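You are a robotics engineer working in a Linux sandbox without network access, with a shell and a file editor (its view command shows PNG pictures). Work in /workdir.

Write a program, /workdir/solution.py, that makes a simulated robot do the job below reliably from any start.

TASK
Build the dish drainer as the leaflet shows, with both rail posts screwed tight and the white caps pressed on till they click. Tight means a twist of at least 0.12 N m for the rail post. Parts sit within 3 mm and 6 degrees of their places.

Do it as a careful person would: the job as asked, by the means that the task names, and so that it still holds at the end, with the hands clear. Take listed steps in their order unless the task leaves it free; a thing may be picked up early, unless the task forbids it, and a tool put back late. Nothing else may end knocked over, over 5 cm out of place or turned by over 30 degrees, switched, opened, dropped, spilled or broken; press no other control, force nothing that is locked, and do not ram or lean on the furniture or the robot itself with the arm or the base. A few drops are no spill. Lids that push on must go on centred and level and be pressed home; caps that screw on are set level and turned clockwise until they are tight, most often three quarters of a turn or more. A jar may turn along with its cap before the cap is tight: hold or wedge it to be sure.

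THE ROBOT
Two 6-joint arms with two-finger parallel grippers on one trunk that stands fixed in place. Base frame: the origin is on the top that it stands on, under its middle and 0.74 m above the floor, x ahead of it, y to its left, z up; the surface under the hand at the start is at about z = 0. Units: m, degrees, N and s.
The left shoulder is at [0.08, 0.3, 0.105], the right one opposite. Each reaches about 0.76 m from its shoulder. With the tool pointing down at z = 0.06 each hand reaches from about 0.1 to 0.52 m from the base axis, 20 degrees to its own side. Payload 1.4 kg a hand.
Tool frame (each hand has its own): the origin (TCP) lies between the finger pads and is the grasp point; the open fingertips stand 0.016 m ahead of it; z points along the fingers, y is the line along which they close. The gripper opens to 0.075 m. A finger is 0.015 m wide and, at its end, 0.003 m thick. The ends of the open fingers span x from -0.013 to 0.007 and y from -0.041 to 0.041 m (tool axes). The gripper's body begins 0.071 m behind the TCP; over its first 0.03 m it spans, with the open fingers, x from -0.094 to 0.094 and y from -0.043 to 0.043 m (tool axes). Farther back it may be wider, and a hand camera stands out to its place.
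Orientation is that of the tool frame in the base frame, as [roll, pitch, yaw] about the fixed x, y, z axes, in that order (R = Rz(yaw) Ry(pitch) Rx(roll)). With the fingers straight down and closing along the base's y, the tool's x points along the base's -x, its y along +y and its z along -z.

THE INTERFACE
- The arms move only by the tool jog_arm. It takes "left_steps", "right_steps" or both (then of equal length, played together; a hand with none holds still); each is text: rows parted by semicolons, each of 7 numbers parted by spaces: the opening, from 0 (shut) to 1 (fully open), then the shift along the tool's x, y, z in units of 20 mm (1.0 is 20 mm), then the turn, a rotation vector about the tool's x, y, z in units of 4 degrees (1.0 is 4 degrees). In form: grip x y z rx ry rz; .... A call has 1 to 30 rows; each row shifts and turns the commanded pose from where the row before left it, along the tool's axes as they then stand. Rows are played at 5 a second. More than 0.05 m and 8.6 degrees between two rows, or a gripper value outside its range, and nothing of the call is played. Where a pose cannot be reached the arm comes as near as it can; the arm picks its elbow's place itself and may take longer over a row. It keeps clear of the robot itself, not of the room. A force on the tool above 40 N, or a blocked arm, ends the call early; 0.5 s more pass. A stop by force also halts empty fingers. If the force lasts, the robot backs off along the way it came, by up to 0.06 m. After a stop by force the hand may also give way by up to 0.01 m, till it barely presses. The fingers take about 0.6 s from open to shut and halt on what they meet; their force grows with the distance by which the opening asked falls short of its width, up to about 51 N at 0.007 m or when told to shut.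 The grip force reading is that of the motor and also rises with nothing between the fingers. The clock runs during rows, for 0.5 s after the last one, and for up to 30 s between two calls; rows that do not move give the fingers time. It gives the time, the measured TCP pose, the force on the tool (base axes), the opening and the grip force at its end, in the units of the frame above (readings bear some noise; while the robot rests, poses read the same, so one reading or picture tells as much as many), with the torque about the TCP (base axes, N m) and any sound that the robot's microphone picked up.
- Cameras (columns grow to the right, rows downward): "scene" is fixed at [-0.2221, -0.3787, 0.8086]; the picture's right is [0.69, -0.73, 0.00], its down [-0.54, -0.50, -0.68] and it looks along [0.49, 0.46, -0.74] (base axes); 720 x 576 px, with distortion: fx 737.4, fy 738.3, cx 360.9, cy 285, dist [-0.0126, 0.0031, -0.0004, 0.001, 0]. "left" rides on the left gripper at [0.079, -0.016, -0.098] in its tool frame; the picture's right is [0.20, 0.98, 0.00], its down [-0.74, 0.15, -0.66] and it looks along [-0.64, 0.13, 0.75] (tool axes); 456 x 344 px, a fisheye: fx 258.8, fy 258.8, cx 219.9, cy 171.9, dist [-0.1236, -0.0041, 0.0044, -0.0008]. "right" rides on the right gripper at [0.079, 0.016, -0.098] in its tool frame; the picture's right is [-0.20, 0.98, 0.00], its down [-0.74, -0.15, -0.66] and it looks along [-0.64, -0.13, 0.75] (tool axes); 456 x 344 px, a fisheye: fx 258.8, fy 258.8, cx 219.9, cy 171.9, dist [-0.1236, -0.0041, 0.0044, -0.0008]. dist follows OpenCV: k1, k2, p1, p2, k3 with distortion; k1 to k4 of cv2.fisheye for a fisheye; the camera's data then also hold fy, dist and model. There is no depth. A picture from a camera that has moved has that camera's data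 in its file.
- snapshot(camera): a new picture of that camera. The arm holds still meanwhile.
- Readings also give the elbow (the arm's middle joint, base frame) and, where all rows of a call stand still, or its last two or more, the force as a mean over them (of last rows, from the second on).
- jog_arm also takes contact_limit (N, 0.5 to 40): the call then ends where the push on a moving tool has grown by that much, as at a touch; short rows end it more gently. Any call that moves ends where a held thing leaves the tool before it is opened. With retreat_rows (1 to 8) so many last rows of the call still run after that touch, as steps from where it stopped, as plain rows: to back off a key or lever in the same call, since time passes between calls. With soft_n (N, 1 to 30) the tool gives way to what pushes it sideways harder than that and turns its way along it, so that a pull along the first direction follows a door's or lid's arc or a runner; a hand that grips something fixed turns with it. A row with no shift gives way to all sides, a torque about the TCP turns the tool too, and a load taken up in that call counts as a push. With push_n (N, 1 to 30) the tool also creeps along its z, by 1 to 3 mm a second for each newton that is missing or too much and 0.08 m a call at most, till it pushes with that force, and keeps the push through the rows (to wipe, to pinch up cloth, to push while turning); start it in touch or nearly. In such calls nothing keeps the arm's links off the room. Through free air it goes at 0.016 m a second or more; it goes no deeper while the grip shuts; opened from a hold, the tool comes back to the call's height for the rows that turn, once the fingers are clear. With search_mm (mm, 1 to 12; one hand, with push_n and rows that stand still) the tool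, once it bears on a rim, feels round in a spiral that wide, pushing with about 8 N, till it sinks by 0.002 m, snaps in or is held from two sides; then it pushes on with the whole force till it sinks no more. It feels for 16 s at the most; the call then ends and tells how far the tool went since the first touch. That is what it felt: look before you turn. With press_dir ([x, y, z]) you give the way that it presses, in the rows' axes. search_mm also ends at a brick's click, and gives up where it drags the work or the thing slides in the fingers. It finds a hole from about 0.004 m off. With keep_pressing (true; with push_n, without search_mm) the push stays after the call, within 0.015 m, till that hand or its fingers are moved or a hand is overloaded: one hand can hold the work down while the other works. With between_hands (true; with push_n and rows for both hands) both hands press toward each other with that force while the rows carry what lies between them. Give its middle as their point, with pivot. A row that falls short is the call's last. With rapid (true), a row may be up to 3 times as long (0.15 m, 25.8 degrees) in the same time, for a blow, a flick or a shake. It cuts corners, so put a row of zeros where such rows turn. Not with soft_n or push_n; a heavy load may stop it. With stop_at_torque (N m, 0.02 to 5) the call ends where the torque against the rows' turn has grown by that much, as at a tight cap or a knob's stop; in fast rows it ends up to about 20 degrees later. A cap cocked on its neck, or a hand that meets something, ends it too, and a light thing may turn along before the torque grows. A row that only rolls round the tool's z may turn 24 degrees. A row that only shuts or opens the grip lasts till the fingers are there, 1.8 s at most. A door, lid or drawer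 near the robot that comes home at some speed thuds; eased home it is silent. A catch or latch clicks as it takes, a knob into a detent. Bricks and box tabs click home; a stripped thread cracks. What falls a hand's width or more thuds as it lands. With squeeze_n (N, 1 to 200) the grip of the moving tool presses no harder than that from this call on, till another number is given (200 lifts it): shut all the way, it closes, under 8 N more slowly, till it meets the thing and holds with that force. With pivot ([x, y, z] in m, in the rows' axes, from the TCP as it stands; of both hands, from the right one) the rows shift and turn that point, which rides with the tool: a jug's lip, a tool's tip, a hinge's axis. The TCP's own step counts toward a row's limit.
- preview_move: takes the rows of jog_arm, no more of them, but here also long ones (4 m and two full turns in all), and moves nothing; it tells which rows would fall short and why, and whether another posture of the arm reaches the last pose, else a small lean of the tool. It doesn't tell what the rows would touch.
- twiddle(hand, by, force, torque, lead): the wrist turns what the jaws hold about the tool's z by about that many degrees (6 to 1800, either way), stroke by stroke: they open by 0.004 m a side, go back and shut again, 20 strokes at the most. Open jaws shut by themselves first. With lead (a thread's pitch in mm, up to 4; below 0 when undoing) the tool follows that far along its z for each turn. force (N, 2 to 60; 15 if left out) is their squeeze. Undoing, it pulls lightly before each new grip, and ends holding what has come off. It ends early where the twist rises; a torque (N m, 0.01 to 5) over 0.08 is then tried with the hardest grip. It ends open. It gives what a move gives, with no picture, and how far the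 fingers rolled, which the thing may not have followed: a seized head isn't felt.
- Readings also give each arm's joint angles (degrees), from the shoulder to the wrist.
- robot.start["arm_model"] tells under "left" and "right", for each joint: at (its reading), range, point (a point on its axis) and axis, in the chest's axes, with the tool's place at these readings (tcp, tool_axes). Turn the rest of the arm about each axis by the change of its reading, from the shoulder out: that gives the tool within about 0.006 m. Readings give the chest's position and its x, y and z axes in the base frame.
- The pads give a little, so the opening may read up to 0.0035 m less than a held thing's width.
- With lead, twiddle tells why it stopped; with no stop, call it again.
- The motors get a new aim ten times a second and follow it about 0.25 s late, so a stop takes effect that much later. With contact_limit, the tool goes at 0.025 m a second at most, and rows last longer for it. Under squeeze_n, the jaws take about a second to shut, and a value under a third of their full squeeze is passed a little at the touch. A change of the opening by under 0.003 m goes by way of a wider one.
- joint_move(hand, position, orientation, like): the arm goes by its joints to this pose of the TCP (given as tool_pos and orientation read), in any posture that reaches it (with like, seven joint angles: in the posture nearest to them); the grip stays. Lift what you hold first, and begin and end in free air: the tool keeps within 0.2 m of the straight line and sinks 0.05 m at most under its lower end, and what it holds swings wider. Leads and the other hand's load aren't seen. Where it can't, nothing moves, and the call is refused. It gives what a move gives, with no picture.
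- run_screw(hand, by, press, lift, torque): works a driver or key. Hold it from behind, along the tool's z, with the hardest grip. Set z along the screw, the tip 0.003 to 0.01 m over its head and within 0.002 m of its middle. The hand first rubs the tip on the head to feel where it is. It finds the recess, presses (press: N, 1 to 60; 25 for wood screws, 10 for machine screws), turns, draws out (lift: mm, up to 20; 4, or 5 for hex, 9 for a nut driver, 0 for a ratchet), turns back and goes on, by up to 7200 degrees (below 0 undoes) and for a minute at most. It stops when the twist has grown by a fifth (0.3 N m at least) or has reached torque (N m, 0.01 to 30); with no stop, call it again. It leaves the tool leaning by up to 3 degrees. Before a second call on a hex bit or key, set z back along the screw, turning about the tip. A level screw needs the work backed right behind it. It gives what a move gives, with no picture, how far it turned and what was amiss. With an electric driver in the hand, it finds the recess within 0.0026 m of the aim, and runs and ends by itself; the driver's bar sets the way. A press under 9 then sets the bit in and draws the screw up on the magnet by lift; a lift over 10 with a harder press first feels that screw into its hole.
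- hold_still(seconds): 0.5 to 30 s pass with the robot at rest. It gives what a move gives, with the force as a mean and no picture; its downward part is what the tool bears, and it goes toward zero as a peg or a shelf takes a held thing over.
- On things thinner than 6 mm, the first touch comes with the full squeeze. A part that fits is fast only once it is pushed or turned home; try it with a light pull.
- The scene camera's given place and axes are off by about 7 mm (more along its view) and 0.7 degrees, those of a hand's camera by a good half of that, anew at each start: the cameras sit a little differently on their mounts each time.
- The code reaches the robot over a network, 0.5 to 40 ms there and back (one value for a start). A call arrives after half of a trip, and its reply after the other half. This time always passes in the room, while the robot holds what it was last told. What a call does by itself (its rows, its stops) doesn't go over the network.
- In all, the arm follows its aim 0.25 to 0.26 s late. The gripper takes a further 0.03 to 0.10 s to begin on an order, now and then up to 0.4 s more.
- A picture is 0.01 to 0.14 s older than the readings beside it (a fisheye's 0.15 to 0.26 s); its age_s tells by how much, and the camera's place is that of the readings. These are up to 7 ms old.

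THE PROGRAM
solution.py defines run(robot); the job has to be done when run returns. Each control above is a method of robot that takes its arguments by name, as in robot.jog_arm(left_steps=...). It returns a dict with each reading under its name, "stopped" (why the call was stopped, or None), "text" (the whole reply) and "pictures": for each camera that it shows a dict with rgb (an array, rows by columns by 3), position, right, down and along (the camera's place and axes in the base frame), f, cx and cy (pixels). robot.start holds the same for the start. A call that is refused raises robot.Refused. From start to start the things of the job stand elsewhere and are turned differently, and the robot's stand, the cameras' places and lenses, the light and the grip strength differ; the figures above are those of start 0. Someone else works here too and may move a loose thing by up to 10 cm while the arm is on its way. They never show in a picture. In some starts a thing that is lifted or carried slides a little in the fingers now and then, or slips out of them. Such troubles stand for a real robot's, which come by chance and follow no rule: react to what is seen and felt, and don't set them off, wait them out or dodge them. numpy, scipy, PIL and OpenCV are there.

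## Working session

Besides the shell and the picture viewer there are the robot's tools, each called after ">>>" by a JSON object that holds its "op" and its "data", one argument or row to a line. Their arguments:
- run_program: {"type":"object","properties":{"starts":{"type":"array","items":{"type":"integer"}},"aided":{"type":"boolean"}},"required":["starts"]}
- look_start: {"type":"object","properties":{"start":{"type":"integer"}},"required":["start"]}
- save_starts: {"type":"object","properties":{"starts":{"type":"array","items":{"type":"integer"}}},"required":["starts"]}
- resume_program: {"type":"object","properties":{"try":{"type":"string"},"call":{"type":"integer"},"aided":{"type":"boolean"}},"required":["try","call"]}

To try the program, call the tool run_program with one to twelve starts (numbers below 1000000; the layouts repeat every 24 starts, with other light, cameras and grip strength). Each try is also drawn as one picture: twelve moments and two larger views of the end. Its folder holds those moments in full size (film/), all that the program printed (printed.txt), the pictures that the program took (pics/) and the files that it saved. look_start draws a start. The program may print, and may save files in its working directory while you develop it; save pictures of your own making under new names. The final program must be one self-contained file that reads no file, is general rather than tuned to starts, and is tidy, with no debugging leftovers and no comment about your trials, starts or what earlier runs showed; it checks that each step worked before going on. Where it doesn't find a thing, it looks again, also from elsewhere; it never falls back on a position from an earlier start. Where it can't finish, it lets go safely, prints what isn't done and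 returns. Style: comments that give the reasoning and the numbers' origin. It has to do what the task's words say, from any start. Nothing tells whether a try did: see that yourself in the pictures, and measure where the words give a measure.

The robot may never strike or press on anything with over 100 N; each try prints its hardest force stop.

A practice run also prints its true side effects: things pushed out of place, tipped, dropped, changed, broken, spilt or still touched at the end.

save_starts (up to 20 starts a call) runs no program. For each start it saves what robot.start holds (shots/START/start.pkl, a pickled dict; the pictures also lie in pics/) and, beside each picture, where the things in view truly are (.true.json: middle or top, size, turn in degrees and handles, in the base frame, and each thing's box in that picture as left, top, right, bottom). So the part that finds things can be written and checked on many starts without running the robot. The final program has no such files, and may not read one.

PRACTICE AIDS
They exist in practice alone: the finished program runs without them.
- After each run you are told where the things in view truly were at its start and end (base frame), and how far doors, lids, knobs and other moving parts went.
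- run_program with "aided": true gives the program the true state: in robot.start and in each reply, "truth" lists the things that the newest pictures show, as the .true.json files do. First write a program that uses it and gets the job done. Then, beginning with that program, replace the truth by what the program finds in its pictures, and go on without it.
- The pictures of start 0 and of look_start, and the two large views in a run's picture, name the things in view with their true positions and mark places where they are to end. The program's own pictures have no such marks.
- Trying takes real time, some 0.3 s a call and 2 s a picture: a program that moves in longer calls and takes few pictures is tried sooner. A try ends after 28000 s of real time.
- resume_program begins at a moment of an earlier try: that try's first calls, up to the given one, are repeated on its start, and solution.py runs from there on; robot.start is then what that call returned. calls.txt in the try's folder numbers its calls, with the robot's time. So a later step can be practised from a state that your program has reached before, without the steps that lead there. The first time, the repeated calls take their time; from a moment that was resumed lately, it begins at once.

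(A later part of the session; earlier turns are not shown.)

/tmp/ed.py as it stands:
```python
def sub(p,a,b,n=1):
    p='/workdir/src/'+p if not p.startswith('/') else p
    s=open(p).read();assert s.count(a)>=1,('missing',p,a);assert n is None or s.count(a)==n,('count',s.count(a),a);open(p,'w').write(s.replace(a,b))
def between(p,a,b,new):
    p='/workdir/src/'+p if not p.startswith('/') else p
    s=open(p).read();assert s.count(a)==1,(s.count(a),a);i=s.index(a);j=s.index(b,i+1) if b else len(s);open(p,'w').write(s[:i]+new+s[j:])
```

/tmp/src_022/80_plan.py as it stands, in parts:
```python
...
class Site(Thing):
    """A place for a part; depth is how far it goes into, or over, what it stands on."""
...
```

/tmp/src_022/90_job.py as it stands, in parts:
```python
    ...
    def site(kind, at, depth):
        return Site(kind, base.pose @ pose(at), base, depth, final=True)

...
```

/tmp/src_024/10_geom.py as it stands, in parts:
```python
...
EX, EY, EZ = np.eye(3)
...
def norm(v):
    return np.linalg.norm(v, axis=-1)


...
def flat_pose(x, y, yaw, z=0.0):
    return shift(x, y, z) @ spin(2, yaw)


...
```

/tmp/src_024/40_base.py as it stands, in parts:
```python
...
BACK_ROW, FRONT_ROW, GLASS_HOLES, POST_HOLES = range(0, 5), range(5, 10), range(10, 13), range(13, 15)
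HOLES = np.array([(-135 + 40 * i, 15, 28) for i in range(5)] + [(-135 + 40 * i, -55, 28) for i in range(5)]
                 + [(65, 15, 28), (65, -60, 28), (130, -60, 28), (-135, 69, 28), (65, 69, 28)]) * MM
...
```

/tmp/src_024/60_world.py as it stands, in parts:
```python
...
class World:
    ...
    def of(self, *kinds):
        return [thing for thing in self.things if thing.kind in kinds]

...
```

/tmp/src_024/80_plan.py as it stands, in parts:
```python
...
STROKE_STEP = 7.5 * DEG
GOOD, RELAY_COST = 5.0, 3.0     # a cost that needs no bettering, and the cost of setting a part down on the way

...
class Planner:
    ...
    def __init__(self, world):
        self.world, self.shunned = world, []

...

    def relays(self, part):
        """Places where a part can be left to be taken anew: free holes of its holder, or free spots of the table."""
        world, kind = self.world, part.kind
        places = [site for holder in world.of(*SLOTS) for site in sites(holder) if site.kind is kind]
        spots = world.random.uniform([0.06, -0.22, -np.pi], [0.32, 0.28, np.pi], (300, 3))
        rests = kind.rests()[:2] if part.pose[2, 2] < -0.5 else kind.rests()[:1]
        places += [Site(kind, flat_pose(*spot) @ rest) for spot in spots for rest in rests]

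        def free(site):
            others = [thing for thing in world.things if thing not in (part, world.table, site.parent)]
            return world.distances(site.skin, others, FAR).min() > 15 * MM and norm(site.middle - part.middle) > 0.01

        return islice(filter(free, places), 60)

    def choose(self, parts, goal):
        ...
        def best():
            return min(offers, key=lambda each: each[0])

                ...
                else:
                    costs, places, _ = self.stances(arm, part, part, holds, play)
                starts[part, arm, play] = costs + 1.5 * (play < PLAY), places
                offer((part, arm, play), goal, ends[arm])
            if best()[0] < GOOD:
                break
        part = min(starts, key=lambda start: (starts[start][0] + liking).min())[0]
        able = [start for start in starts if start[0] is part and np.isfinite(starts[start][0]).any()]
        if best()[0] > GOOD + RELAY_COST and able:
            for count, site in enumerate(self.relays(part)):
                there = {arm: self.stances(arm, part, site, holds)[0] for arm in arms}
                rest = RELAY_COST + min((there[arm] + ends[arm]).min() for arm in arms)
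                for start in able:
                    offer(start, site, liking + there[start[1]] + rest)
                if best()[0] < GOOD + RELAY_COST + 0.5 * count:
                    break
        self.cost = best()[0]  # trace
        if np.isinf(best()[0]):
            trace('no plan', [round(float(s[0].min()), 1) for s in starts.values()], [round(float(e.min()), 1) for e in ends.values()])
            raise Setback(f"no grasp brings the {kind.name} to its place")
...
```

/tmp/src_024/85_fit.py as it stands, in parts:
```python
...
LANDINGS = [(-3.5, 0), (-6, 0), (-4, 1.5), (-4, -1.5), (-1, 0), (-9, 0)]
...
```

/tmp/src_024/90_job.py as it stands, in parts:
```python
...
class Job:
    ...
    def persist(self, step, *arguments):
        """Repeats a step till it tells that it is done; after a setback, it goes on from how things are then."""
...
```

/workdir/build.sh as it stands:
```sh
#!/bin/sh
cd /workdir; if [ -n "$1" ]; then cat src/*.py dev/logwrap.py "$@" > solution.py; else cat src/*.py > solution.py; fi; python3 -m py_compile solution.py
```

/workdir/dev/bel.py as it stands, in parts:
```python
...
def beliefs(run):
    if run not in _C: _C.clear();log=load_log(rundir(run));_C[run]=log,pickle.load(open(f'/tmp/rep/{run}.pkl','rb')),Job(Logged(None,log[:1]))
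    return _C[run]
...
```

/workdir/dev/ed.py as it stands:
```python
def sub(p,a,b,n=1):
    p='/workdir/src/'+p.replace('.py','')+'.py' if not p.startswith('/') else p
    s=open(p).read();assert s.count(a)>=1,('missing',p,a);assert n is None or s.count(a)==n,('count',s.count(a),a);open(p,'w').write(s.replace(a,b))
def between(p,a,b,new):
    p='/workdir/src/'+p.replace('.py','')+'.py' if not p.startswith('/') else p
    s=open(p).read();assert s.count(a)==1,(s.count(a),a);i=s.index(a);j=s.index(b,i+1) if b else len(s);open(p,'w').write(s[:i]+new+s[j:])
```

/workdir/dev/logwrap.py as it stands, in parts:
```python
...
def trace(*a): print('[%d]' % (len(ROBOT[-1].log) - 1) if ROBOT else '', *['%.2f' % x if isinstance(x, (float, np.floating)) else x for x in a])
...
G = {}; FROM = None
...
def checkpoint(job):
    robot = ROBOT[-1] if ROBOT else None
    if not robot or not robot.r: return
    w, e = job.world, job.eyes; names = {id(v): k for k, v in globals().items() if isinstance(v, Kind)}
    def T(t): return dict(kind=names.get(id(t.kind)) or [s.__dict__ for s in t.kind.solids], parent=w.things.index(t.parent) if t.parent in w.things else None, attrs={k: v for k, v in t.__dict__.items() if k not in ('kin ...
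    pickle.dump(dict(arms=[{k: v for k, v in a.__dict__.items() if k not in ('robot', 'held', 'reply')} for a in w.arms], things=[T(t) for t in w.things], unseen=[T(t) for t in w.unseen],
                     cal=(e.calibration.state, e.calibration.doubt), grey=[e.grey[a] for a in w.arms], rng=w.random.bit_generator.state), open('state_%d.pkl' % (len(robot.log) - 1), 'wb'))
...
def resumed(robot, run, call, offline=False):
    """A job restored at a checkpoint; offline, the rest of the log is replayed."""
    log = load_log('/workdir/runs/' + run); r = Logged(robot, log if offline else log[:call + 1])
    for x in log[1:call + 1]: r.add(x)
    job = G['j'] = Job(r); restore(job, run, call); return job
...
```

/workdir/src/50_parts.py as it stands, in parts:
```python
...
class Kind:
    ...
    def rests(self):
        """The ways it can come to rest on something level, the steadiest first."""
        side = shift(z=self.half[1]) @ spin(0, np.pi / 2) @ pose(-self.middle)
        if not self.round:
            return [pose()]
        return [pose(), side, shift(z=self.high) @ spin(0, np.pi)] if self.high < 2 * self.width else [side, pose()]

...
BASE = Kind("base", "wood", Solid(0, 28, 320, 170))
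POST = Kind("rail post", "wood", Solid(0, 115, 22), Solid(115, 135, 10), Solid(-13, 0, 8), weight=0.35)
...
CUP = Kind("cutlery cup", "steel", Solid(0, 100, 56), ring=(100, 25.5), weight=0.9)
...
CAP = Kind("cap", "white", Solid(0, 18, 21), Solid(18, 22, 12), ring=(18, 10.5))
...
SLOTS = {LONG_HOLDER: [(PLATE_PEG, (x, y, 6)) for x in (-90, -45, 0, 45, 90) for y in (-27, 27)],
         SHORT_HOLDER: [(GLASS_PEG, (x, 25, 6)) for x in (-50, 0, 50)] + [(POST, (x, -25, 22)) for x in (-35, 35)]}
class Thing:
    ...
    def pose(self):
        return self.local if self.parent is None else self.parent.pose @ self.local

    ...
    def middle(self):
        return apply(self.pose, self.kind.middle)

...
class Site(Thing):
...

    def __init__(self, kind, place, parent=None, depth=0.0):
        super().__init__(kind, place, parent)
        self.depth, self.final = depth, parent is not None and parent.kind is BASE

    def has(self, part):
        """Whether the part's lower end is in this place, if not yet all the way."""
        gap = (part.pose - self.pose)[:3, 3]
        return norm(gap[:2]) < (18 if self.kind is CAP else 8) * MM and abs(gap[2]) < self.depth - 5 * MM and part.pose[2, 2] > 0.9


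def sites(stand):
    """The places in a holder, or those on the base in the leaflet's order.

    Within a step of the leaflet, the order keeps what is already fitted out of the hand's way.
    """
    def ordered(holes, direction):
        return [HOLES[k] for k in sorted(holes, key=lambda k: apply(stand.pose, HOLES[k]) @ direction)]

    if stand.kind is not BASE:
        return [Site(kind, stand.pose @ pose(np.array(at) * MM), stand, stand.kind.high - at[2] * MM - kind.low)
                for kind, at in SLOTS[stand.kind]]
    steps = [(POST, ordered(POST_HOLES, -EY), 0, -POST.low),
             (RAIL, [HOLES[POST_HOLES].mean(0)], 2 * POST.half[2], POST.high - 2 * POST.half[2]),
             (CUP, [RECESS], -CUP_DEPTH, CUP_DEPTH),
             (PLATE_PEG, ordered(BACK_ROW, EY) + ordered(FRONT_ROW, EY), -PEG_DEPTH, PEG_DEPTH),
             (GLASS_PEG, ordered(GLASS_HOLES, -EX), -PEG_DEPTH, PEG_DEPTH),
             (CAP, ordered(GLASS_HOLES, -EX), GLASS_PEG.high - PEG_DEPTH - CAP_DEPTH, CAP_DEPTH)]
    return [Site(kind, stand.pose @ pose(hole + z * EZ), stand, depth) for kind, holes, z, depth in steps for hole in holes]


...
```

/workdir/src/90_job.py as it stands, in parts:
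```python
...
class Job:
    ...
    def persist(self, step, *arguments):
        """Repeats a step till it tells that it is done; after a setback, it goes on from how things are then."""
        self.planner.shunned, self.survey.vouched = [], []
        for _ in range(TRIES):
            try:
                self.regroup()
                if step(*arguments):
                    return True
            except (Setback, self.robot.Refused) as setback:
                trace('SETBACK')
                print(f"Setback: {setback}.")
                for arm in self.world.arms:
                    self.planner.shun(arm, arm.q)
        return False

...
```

```bash
cd /workdir && cat dev/mw.py; cat dev/off.py | head -80; cat dev/rv.py
```

```text
exec(open('/workdir/dev/mock.py').read())
CAPS={1:[(120,71),(33,109),(532,-104)],2:[(100,114),(435,-173),(375,-265)],6:[(137,-120),(70,42),(451,-153)],9:[(185,-169),(102,-8),(235,-220)],13:[(205,-135),(12,-195),(31,-78)],17:[(151,50),(206,-24),(211,146)],19:[(105,83),(140,206),(242,-226)],8:[(181,95),(60,86),(103,172)],11:[(183,-230),(207,86),(145,-25)],16:[(134,211),(555,-115),(220,-119)],22:[(157,170),(131,117),(110,-44)],23:[(380,-77),(230,12),(66,-51)],0:[(175,50),(120,-10),(210,-130)]}
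def mock_world(s):
    robot=Mock(s);w=World(robot);tr=truth(s)
    for a in w.arms: a.move(np.linspace(a.q,PARKED,11)[1:])
    P=lambda t,z=0:flat_pose(*t['centre'][:2],t['yaw']*DEG,z);get=lambda n:[t for t in tr if t['name']==n]
    base=w.add(Thing(BASE,P(get('drainer base')[0])));w.add(Thing(RAIL,P(get('cloth rail')[0])));w.add(Thing(CUP,P(get('cutlery cup')[0])))
    for kind,name in((LONG_HOLDER,'plate peg'),(SHORT_HOLDER,'glass peg')):
        ts=get(name);yaw=(ts[0]['yaw']+90)*DEG if ts else 0;c=apply(spin(2,-yaw),np.array([t['centre'] for t in ts] or [(.33,base.pose[1,3]-.25,0)]))
        o=(c[:,0].min()+.09,c[:,1].min()+.027) if kind is LONG_HOLDER else (c[:,0].min()+.05,c[0,1]-.025)
        T=spin(2,yaw)@shift(*o) if s!=20 or kind is LONG_HOLDER else flat_pose(.3,-.233,0)
        h=w.add(Thing(kind,T));w.things+=[Thing(k,T@pose(np.array(at)*MM),h) for k,at in SLOTS[kind]]
    for x,y in CAPS.get(s,[]): w.add(Thing(CAP,shift(x*MM,y*MM)))
    x=apply(base.pose,BASE.skin())[:,0].max()+.015
    w.add(Thing(LEAFLET,shift(x,base.pose[1,3]+{13:-.08,23:-.03,2:-.05,17:.04,19:.04}.get(s,0))@spin(1,LEAFLET_LEAN)))
    w.unseen=[wall(max(.44,.02+max(apply(t.pose,t.kind.skin())[:,1].max() for t in w.things if t.kind.colour)))]
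    return w,base
def plan_all(s):
    w,base=mock_world(s);pl=Planner(w);o=[];t=time.time()
    for g in sites(base):
        parts=sorted([p for p in w.of(g.kind) if not p.fitted],key=lambda p:norm(p.middle[:2]-[.15,.05]))
        txt=g.kind.name.split()[-1][:2] if g.kind not in(PLATE_PEG,GLASS_PEG) else g.kind.name[0]
        for leg in range(3*bool(parts)):
            try: part,arm,place,hold,op,site=pl.choose(parts,g);txt+="n"*int(op<g.kind.width+.015)
            except Setback: txt+=':FAIL';part,site=parts[0],g
            else: txt+=':%s%d@%d/%.0f'%(arm.side[0].upper(),round(np.arctan2(hold[0,2],-hold[2,2])/DEG),round(1000*apply(hold,PAD)[0 if g.kind is RAIL else 2]),pl.cost)
            part.put(site.pose,site.parent);parts=[part]
            if site is g: part.fitted=True;break
        o.append(txt)
    print(s,*o,'%.0fs'%(time.time()-t),flush=True)
import glob,json,pickle,sys,os,time
sys.path.insert(0,'/workdir')
for _f in sorted(glob.glob('/workdir/src/*.py')): exec(compile(open(_f).read(),_f,'exec'))
from mont import mont
np.set_printoptions(precision=2,suppress=True,linewidth=200)
STARTS=[i for i in range(24) if i not in(18,21)]
def pic(f):
    d=json.load(open(f[:-4]+'.json'));d['rgb']=cv2.imread(f)[...,::-1].copy();return d
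def rundir(run): return glob.glob('/workdir/runs/%03d_*'%run)[0] if isinstance(run,int) else '/workdir/runs/'+run
def rpic(run,n): return pic(glob.glob(rundir(run)+'/pics/%03d_*.png'%n)[0])
def spic(s,c): return pic(f'/workdir/shots/{s}/pics/000_{c}.png')
def show(v,sets=(),sc=2,box=None,gamma=1,text=None):
    im=(255*(np.clip(v.rgb[...,::-1],0,255)/255)**gamma).astype(np.uint8);o=np.zeros(2)
    if box is not None:
        x0,y0,x1,y1=[int(b) for b in box];im=cv2.copyMakeBorder(im,300,300,300,300,0)[y0+300:y1+300,x0+300:x1+300];o=np.array([x0,y0])
    im=cv2.resize(im,None,fx=sc,fy=sc,interpolation=cv2.INTER_CUBIC)
    for pts,col in zip(sets,[(0,255,0),(0,0,255),(255,255,0),(255,0,255),(0,255,255),(255,0,0)]*9):
        for p in np.reshape(pts,(-1,2)):
            if np.all(np.abs(p)<3000): cv2.circle(im,tuple(int(round(c*16)) for c in((p-o+.5)*sc-.5)),16,col,-1,cv2.LINE_AA,4)
    if v.fisheye: im=im[::-1,::-1].copy()
    if text: cv2.putText(im,str(text),(3,14),0,0.5,(0,255,255),1)
    return im
exec(open('/workdir/dev/logwrap.py').read())
def Replay(run,upto=10**9): return Logged(None,load_log(rundir(run))[:upto+1])
def v8():
    V=pickle.load(open('/workdir/dev/v8.pkl','rb'));out={}
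    for k,vs in V.items():
        for i,d in enumerate(vs):
            P=d['pose'];v=View(dict(rgb=d['rgb'],f=d['f'][0],fy=d['f'][1],cx=d['c'][0],cy=d['c'][1],model='fisheye',dist=d['dist'],right=P[:3,0],down=P[:3,1],along=P[:3,2],position=P[:3,3]));v.open=d['open'];out[k+str(i)]=v
    return out
def ortho(v,T,u,w,res=0.25,step=10,gamma=0.8):
    """picture of plane T (x right,y up) over ranges u,w in mm"""
    us=np.arange(u[0],u[1],res);ws=np.arange(w[1],w[0],-res)
    P=np.stack(np.broadcast_arrays(us[None],ws[:,None],0.),-1)*MM
    px=v.project(apply(T,P.reshape(-1,3))).reshape(len(ws),len(us),2).astype(np.float32)
    im=cv2.remap(v.rgb,px[...,0],px[...,1],cv2.INTER_CUBIC)[...,::-1];im=(255*(np.clip(im,0,255)/255)**gamma).astype(np.uint8).copy()
    if step:
        for a in range(int(np.ceil(u[0]/step))*step,int(u[1]),step):
            x=int(round((a-u[0])/res))
            if (a//step)%2==0: cv2.putText(im,str(a),(x-8,10),0,0.35,(0,255,255),1)
            for b in range(int(np.ceil(w[0]/step))*step,int(w[1]),step):
                y=int(round((w[1]-b)/res));cv2.circle(im,(x,y),1,(255,255,0),-1)
                if (b//step)%2==0: cv2.putText(im,str(b),(0,y+4),0,0.35,(0,255,255),1)
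    return im
def replay_views(run,*files,quiet=True):
    import io,contextlib
    for f in files: exec(compile(open('/workdir/dev/'+f).read(),f,'exec'),globals())
    ALL=[];_l=Arm.look
    def lk(s,*a,**k): v=_l(s,*a,**k);v.call=len(s.robot.log)-1;ALL.append(v);return v
    Arm.look=lk
    with contextlib.redirect_stdout(io.StringIO() if quiet else sys.stdout):
        try: main(Replay(run))
        except (End,AssertionError): pass
    Arm.look=_l
    return ALL
def side(v,p,u,w,res,step=10):
    d=p-v.eye;az=np.arctan2(d[1],d[0])
    return ortho(v,flat_pose(p[0],p[1],az-np.pi/2,p[2])@spin(0,np.pi/2),u,w,res,step)
def truth(s):
    out={}
    for f in glob.glob(f'/workdir/shots/{s}/pics/*.true.json'):
        for t in json.load(open(f))['things']: out[(t['name'],tuple(t.get('centre',())))]=t
    return list(out.values())
def snaps(run,sel=None,sc=1,cols=4,gamma=1):
    ims=[]
    for i,(n,kw,r) in enumerate(load_log(rundir(run))):
        if n=='snapshot' and (sel is None or i in sel):
            ims.append(show(View(list(unpack(r)['pictures'].values())[0]),sc=sc,text=f"{i} {kw['camera']}",gamma=gamma))
    mont(ims,cols)
STD={'taken','stopped','text','clock','chest position','chest axes','pictures','real','truth','arm_model'}
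def events(run):
    for i,(n,kw,r) in enumerate(load_log(rundir(run))):
        if isinstance(r,str): print(i,n,'REFUSED',r);continue
        x={k:v for k,v in r.items() if k not in STD and not k.startswith(('left_','right_')) and 'allow' not in k and 'mean' not in k}
        ls=[l for l in r.get('text','').split('\n') if l.split(':')[0] not in r and l.strip() and n!='snapshot' and i]
        if x or ls or r.get('stopped'): print(i,n,x,ls,r.get('stopped'))
def track(run,name,a=0,b=9999):
    last=None
    for i,(n,kw,r) in enumerate(load_log(rundir(run))):
        if a<=i<=b and not isinstance(r,str) and n=='snapshot':
# offline: rebuild views from a log.  V=log_views(job,log,a,b)
def log_views(job,log,a,b):
    out=[]
    for i,(n,kw,r) in enumerate(log[:b+1]):
        if isinstance(r,str) or i==0: continue
        if 'left_tool_pos' in r and n!='snapshot':
            for arm in job.world.arms: arm.note(r)
        if n=='snapshot' and i>=a:
            arm=job.world.arms[kw['camera']=='right'];v=arm.view(unpack(r)['pictures'][arm.side],arm.width);v.limbs=limbs(job.world.other(arm))+limbs(arm,arm.q)[:2];v.call=i;out.append(v)
    return out
def offline_first_look(run):
    log=load_log(rundir(run));job=Job(Logged(None,log));V=log_views(job,log,0,120)
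    def tour(points,count,known=(),arm=None):
        vs=[V.pop(0) for _ in range(min(count,len(V)))]
        for v in vs: v.pose=v.arm.true_pose(v.q)@v.arm.mount
        job.eyes.views=job.eyes.views+vs;return vs or job.eyes.views
    job.eyes.tour=tour
    for a in job.world.arms: a.move=lambda *x,**k:None
    job.survey.first_look();return job
import io,contextlib
def before_stock(r):
    class Stop(Exception): pass
    def ts(s,views): G['s']=s,views;raise Stop
    old=Survey.take_stock;Survey.take_stock=ts
    try:
        with contextlib.redirect_stdout(io.StringIO()): offline_first_look(r)
    except Stop: pass
    Survey.take_stock=old;return G['s']
def fallen_case(run,state,a,b,kind,near):
    log=load_log(rundir(run));job=Job(Logged(None,log));restore(job,run,state);V=log_views(job,log,a,b)
    w=job.world;w.things.remove(min(w.of(kind),key=lambda t:norm(t.middle[:2]-near)))
    return job,V
```

View /workdir/start0/pics/000_scene.png

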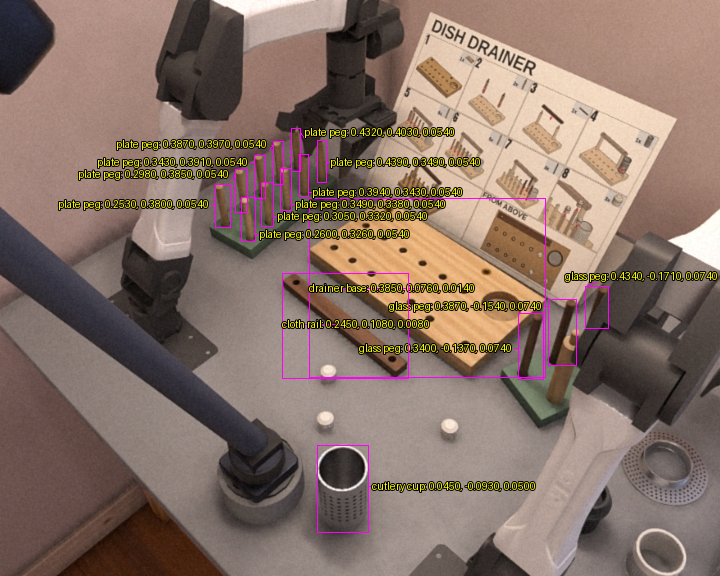

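```bash
cd /workdir
cat > /tmp/e.py <<'E'
exec(open('/workdir/dev/ed.py').read())
sub('50_parts','''    def __init__(self, kind, place, parent=None, depth=0.0):
        super().__init__(kind, place, parent)
        self.depth, self.final = depth, parent is not None and parent.kind is BASE
''','''    def __init__(self, kind, place, parent=None, depth=0.0, final=False):
        super().__init__(kind, place, parent)
        self.depth, self.final = depth, final
''')
sub('50_parts','''    return [Site(kind, stand.pose @ pose(hole + z * EZ), stand, depth) for kind, holes, z, depth in steps for hole in holes]''','''    return [Site(kind, stand.pose @ pose(hole + z * EZ), stand, depth, True)
            for kind, holes, z, depth in steps for hole in holes]''')
between('80_plan','    def relays(self, part):','        def free(site):','''    def relays(self, part):
        """Places where a part can be left to be taken anew: free holes that it stands in, or free spots of the table."""
        world, kind = self.world, part.kind
        places = [Site(kind, base.pose @ pose(HOLES[k]), base, -POST.low)
                  for base in world.of(BASE) for k in (*FRONT_ROW, *BACK_ROW) if kind is POST]
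        places.sort(key=lambda site: norm(site.middle[:2]))
        places += [site for holder in world.of(*SLOTS) for site in sites(holder) if site.kind is kind]
        spots = world.random.uniform([0.12, -0.22, -np.pi], [0.32, 0.28, np.pi], (300, 3))
        rest = kind.rests()[kind in (CUP, CAP) and part.pose[2, 2] < -0.5]
        places += [Site(kind, flat_pose(*spot) @ rest) for spot in spots]

''')
sub('80_plan','''        if best()[0] > GOOD + RELAY_COST and able:''','''        if best()[0] > GOOD and able:''')
sub('80_plan','''                rest = RELAY_COST + min(''','''                rest = RELAY_COST * (1 if site.depth else 3) + min(''')
sub('80_plan','''GOOD, RELAY_COST = 5.0, 3.0 ''','''GOOD, RELAY_COST = 5.0, 1.0 ''')
E
python3 /tmp/e.py; sed -i 's/rest = kind.rests()\[kind in (CUP, CAP) and part.pose\[2, 2\] < -0.5\]/rest = kind.rests()[int(kind in (CUP, CAP) and part.pose[2, 2] < -0.5)]/' src/80_plan.py; (OMP_NUM_THREADS=1 python3 /tmp/b.py 0 0 9 17 3 > /tmp/o1 2>&1 & OMP_NUM_THREADS=1 python3 /tmp/b.py 0 22 23 13 1 > /tmp/o2 2>&1; wait); cat /tmp/o1 /tmp/o2
```

```text
0 po:R26@82/4:L26@82/2 po:R34@82/4 ra:L42@0/4 cu:R26@86/1 p:L42@52/2 p:L50@52/2 p:L42@66/2 p:L50@52/2 p:L50@52/2 p:L18@52/1 p:L50@52/2 p:L26@52/2 p:L50@52/2 p:L50@52/2 g:R26@85/2 g:R26@85/2 g:R18@85/2 ca:R34@10/3 ca:L26@10/3 ca:R26@10/3 10s
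9 po:R26@82/4:L26@82/2 po:R34@82/4 ra:R42@-75/5 cu:R26@74/1 p:L42@52/2 p:L50@52/2 p:L50@52/2 p:L50@52/2 p:L50@52/2 p:L50@52/2 p:L34@52/2 p:L42@52/2 p:L42@52/2 p:L10@52/1 g:L26@85/2 g:R26@85/2 g:R18@85/2 ca:R42@10/4 ca:L34@10/3 ca:R26@10/3 9s
17 po:R26@82/4:L26@82/2 po:R34@82/4 ra:L-30@100/14:L34@0/3 cu:R26@74/1 p:L26@80/3 p:L42@66/3 p:L50@52/2 p:L50@52/2 p:L26@80/2 p:L26@52/1 p:L34@52/1 p:L26@52/1 p:L34@52/2 p:L2@52/2 g:R26@85/2 g:R18@85/2 g:R18@85/2 ca:L26@10/3 ca:R26@10/3 ca:R26@10/3 12s
3 po:L34@82/4 po:R42@67/4 ra:L-30@-25/5 cu:R18@86/1 p:L42@66/2 p:L26@80/3 p:L42@66/2 p:L50@52/2 p:L50@52/2 p:L42@52/2 p:L42@52/2 p:L42@52/2 p:L34@52/2 p:L10@52/1 g:L26@85/2 g:R26@85/2 g:R26@85/2 ca ca ca 8s
22 po:R26@82/2 po:R18@97/2 ra:R26@0/3 cu:L26@86/2 p:L-22@66/4 p:L-22@52/4 p:L-22@52/3 p:L-22@80/4 p:L-6@66/4 p:L42@52/2 p:L34@52/2 p:L26@80/2 p:L34@66/2 p:L34@52/2 g:L42@119/7 g:L50@119/8 g:R34@102/5 ca:L26@10/3 ca:L34@10/3 ca:L26@10/3 10s
23 po:R58@52/4 po:R26@82/2 ra:R34@0/2 cu:L34@74/2 p:L42@66/4 p:L-14@80/4 p:L50@66/5 p:L2@80/3 p:L10@66/4 p:L42@52/3 p:L42@52/3 p:L26@52/2 p:L42@52/3 p:L42@66/4 g:L26@85/2 g:L34@85/2 g:R18@85/8:L26@119/5 ca:L42@10/4 ca:L34@10/4 ca:L-22@10/5 8s
 no plan [inf, inf, inf, inf] [2.4, 3.0]
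13 po:R26@82/2 po:R18@97/2 ra:R34@-25/3 cu:L2@74/1 p:L-14@52/3 p:L-14@52/3 p:L-6@80/3 p:L-14@52/3 p:L-6@66/2 p:L26@52/1 p:L26@52/1 p:L26@52/2 p:L18@66/2 p:L26@52/2 g:L42@68/3 g:L42@68/3 g:R34@102/5 ca:L26@10/3 ca:L-14@10/6 ca:FAIL 8s
1 po:L26@82/2 po:L34@82/4 ra:L-30@-50/6 cu:R34@74/1 p:L42@52/2 p:L50@52/2 p:L50@52/2 p:L50@52/2 p:L50@52/2 p:L42@52/2 p:L50@52/3 p:L10@52/2 p:L50@52/3 p:L58@66/6 g:L18@102/2 g:L26@85/2 g:L26@85/2 ca:L26@10/3 ca:R34@10/4 ca:R42@10/4 8s
```

```bash
cd /workdir && cat > dev/k2.py <<'E'


# whole job, but go on after failures
TRIES = 8
def main(robot):
    job = G['j'] = resumed(robot.r, *FROM) if FROM else Job(robot)
    if not FROM: job.persist(job.survey.first_look)
    goals, bad = sites(job.survey.base), 0
    for count, goal in enumerate(goals):
        if any(p.fitted and goal.has(p) for p in job.world.of(goal.kind)): continue
        checkpoint(job)
        if count and (goal.kind is not goals[count - 1].kind or goal.kind in (POST, CAP)): job.persist(job.survey.review)
        if not job.persist(job.advance, goal):
            trace('GAVE UP', goal.kind.name); job.persist(job.withdraw); bad += 1
            if bad > 1: break
    job.persist(job.withdraw); trace('END missing', bad, max(a.reply['clock'] for a in job.world.arms))
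E
python3 - <<'E'
exec(open('/workdir/dev/ed.py').read())
sub('90_job','except (Setback, self.robot.Refused) as','except (Setback, self.robot.Refused, np.linalg.LinAlgError) as')
E
./build.sh dev/k2.py; cp -r src /tmp/src_025; cat dev/mock.py | head -40
```

```text
class Mock:
    """Ideal kinematic robot (pictures are the start's)."""
    class Refused(Exception): pass
    def __init__(s,n):
        s.start=pickle.load(open(f'/workdir/shots/{n}/start.pkl','rb'));s.st={k:v for k,v in s.start.items() if k!='pictures'};s.st.update(stopped=None,text='');s.log=[0]
        s.T={h:pose(s.st[h+'_tool_pos'],Rotation.from_euler('xyz',s.st[h+'_orientation'],degrees=True).as_matrix()) for h in('left','right')}
        s.arm={h:Arm(s,h) for h in s.T};s.q={h:a.q.copy() for h,a in s.arm.items()}
    def rep(s,dt):
        s.st['clock']+=dt;s.log.append(0)
        for h in s.T:
            T=s.arm[h].frames(s.q[h])[-1]
            s.st[h+'_tool_pos']=T[:3,3].tolist();s.st[h+'_orientation']=Rotation.from_matrix(T[:3,:3]).as_euler('xyz',degrees=True).tolist()
        return dict(s.st)
    def pull(s,h): a=s.arm[h].solve(s.T[h]);s.q[h]=np.clip(s.q[h],a-FRICTION,a+FRICTION)
    def jog_arm(s,**kw):
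        for h in s.T:
            if h+'_steps' in kw:
                rows=kw[h+'_steps'].split(';')
                for row in rows:
                    v=np.array(row.split(),float);s.T[h]=s.T[h]@nudge(np.r_[v[1:4]*.02,v[4:]*4*DEG]);s.st[h+'_gripper_width']=v[0]*.075;s.pull(h)
        return s.rep(.5+.2*len(rows))
    def joint_move(s,hand,position,orientation):
        s.T[hand]=pose(position,Rotation.from_euler('xyz',orientation,degrees=True).as_matrix());s.pull(hand);return s.rep(1)
    def snapshot(s,camera): s.rep(0);s.snaps=getattr(s,'snaps',0)+1;return dict(pictures=s.start['pictures'])
```

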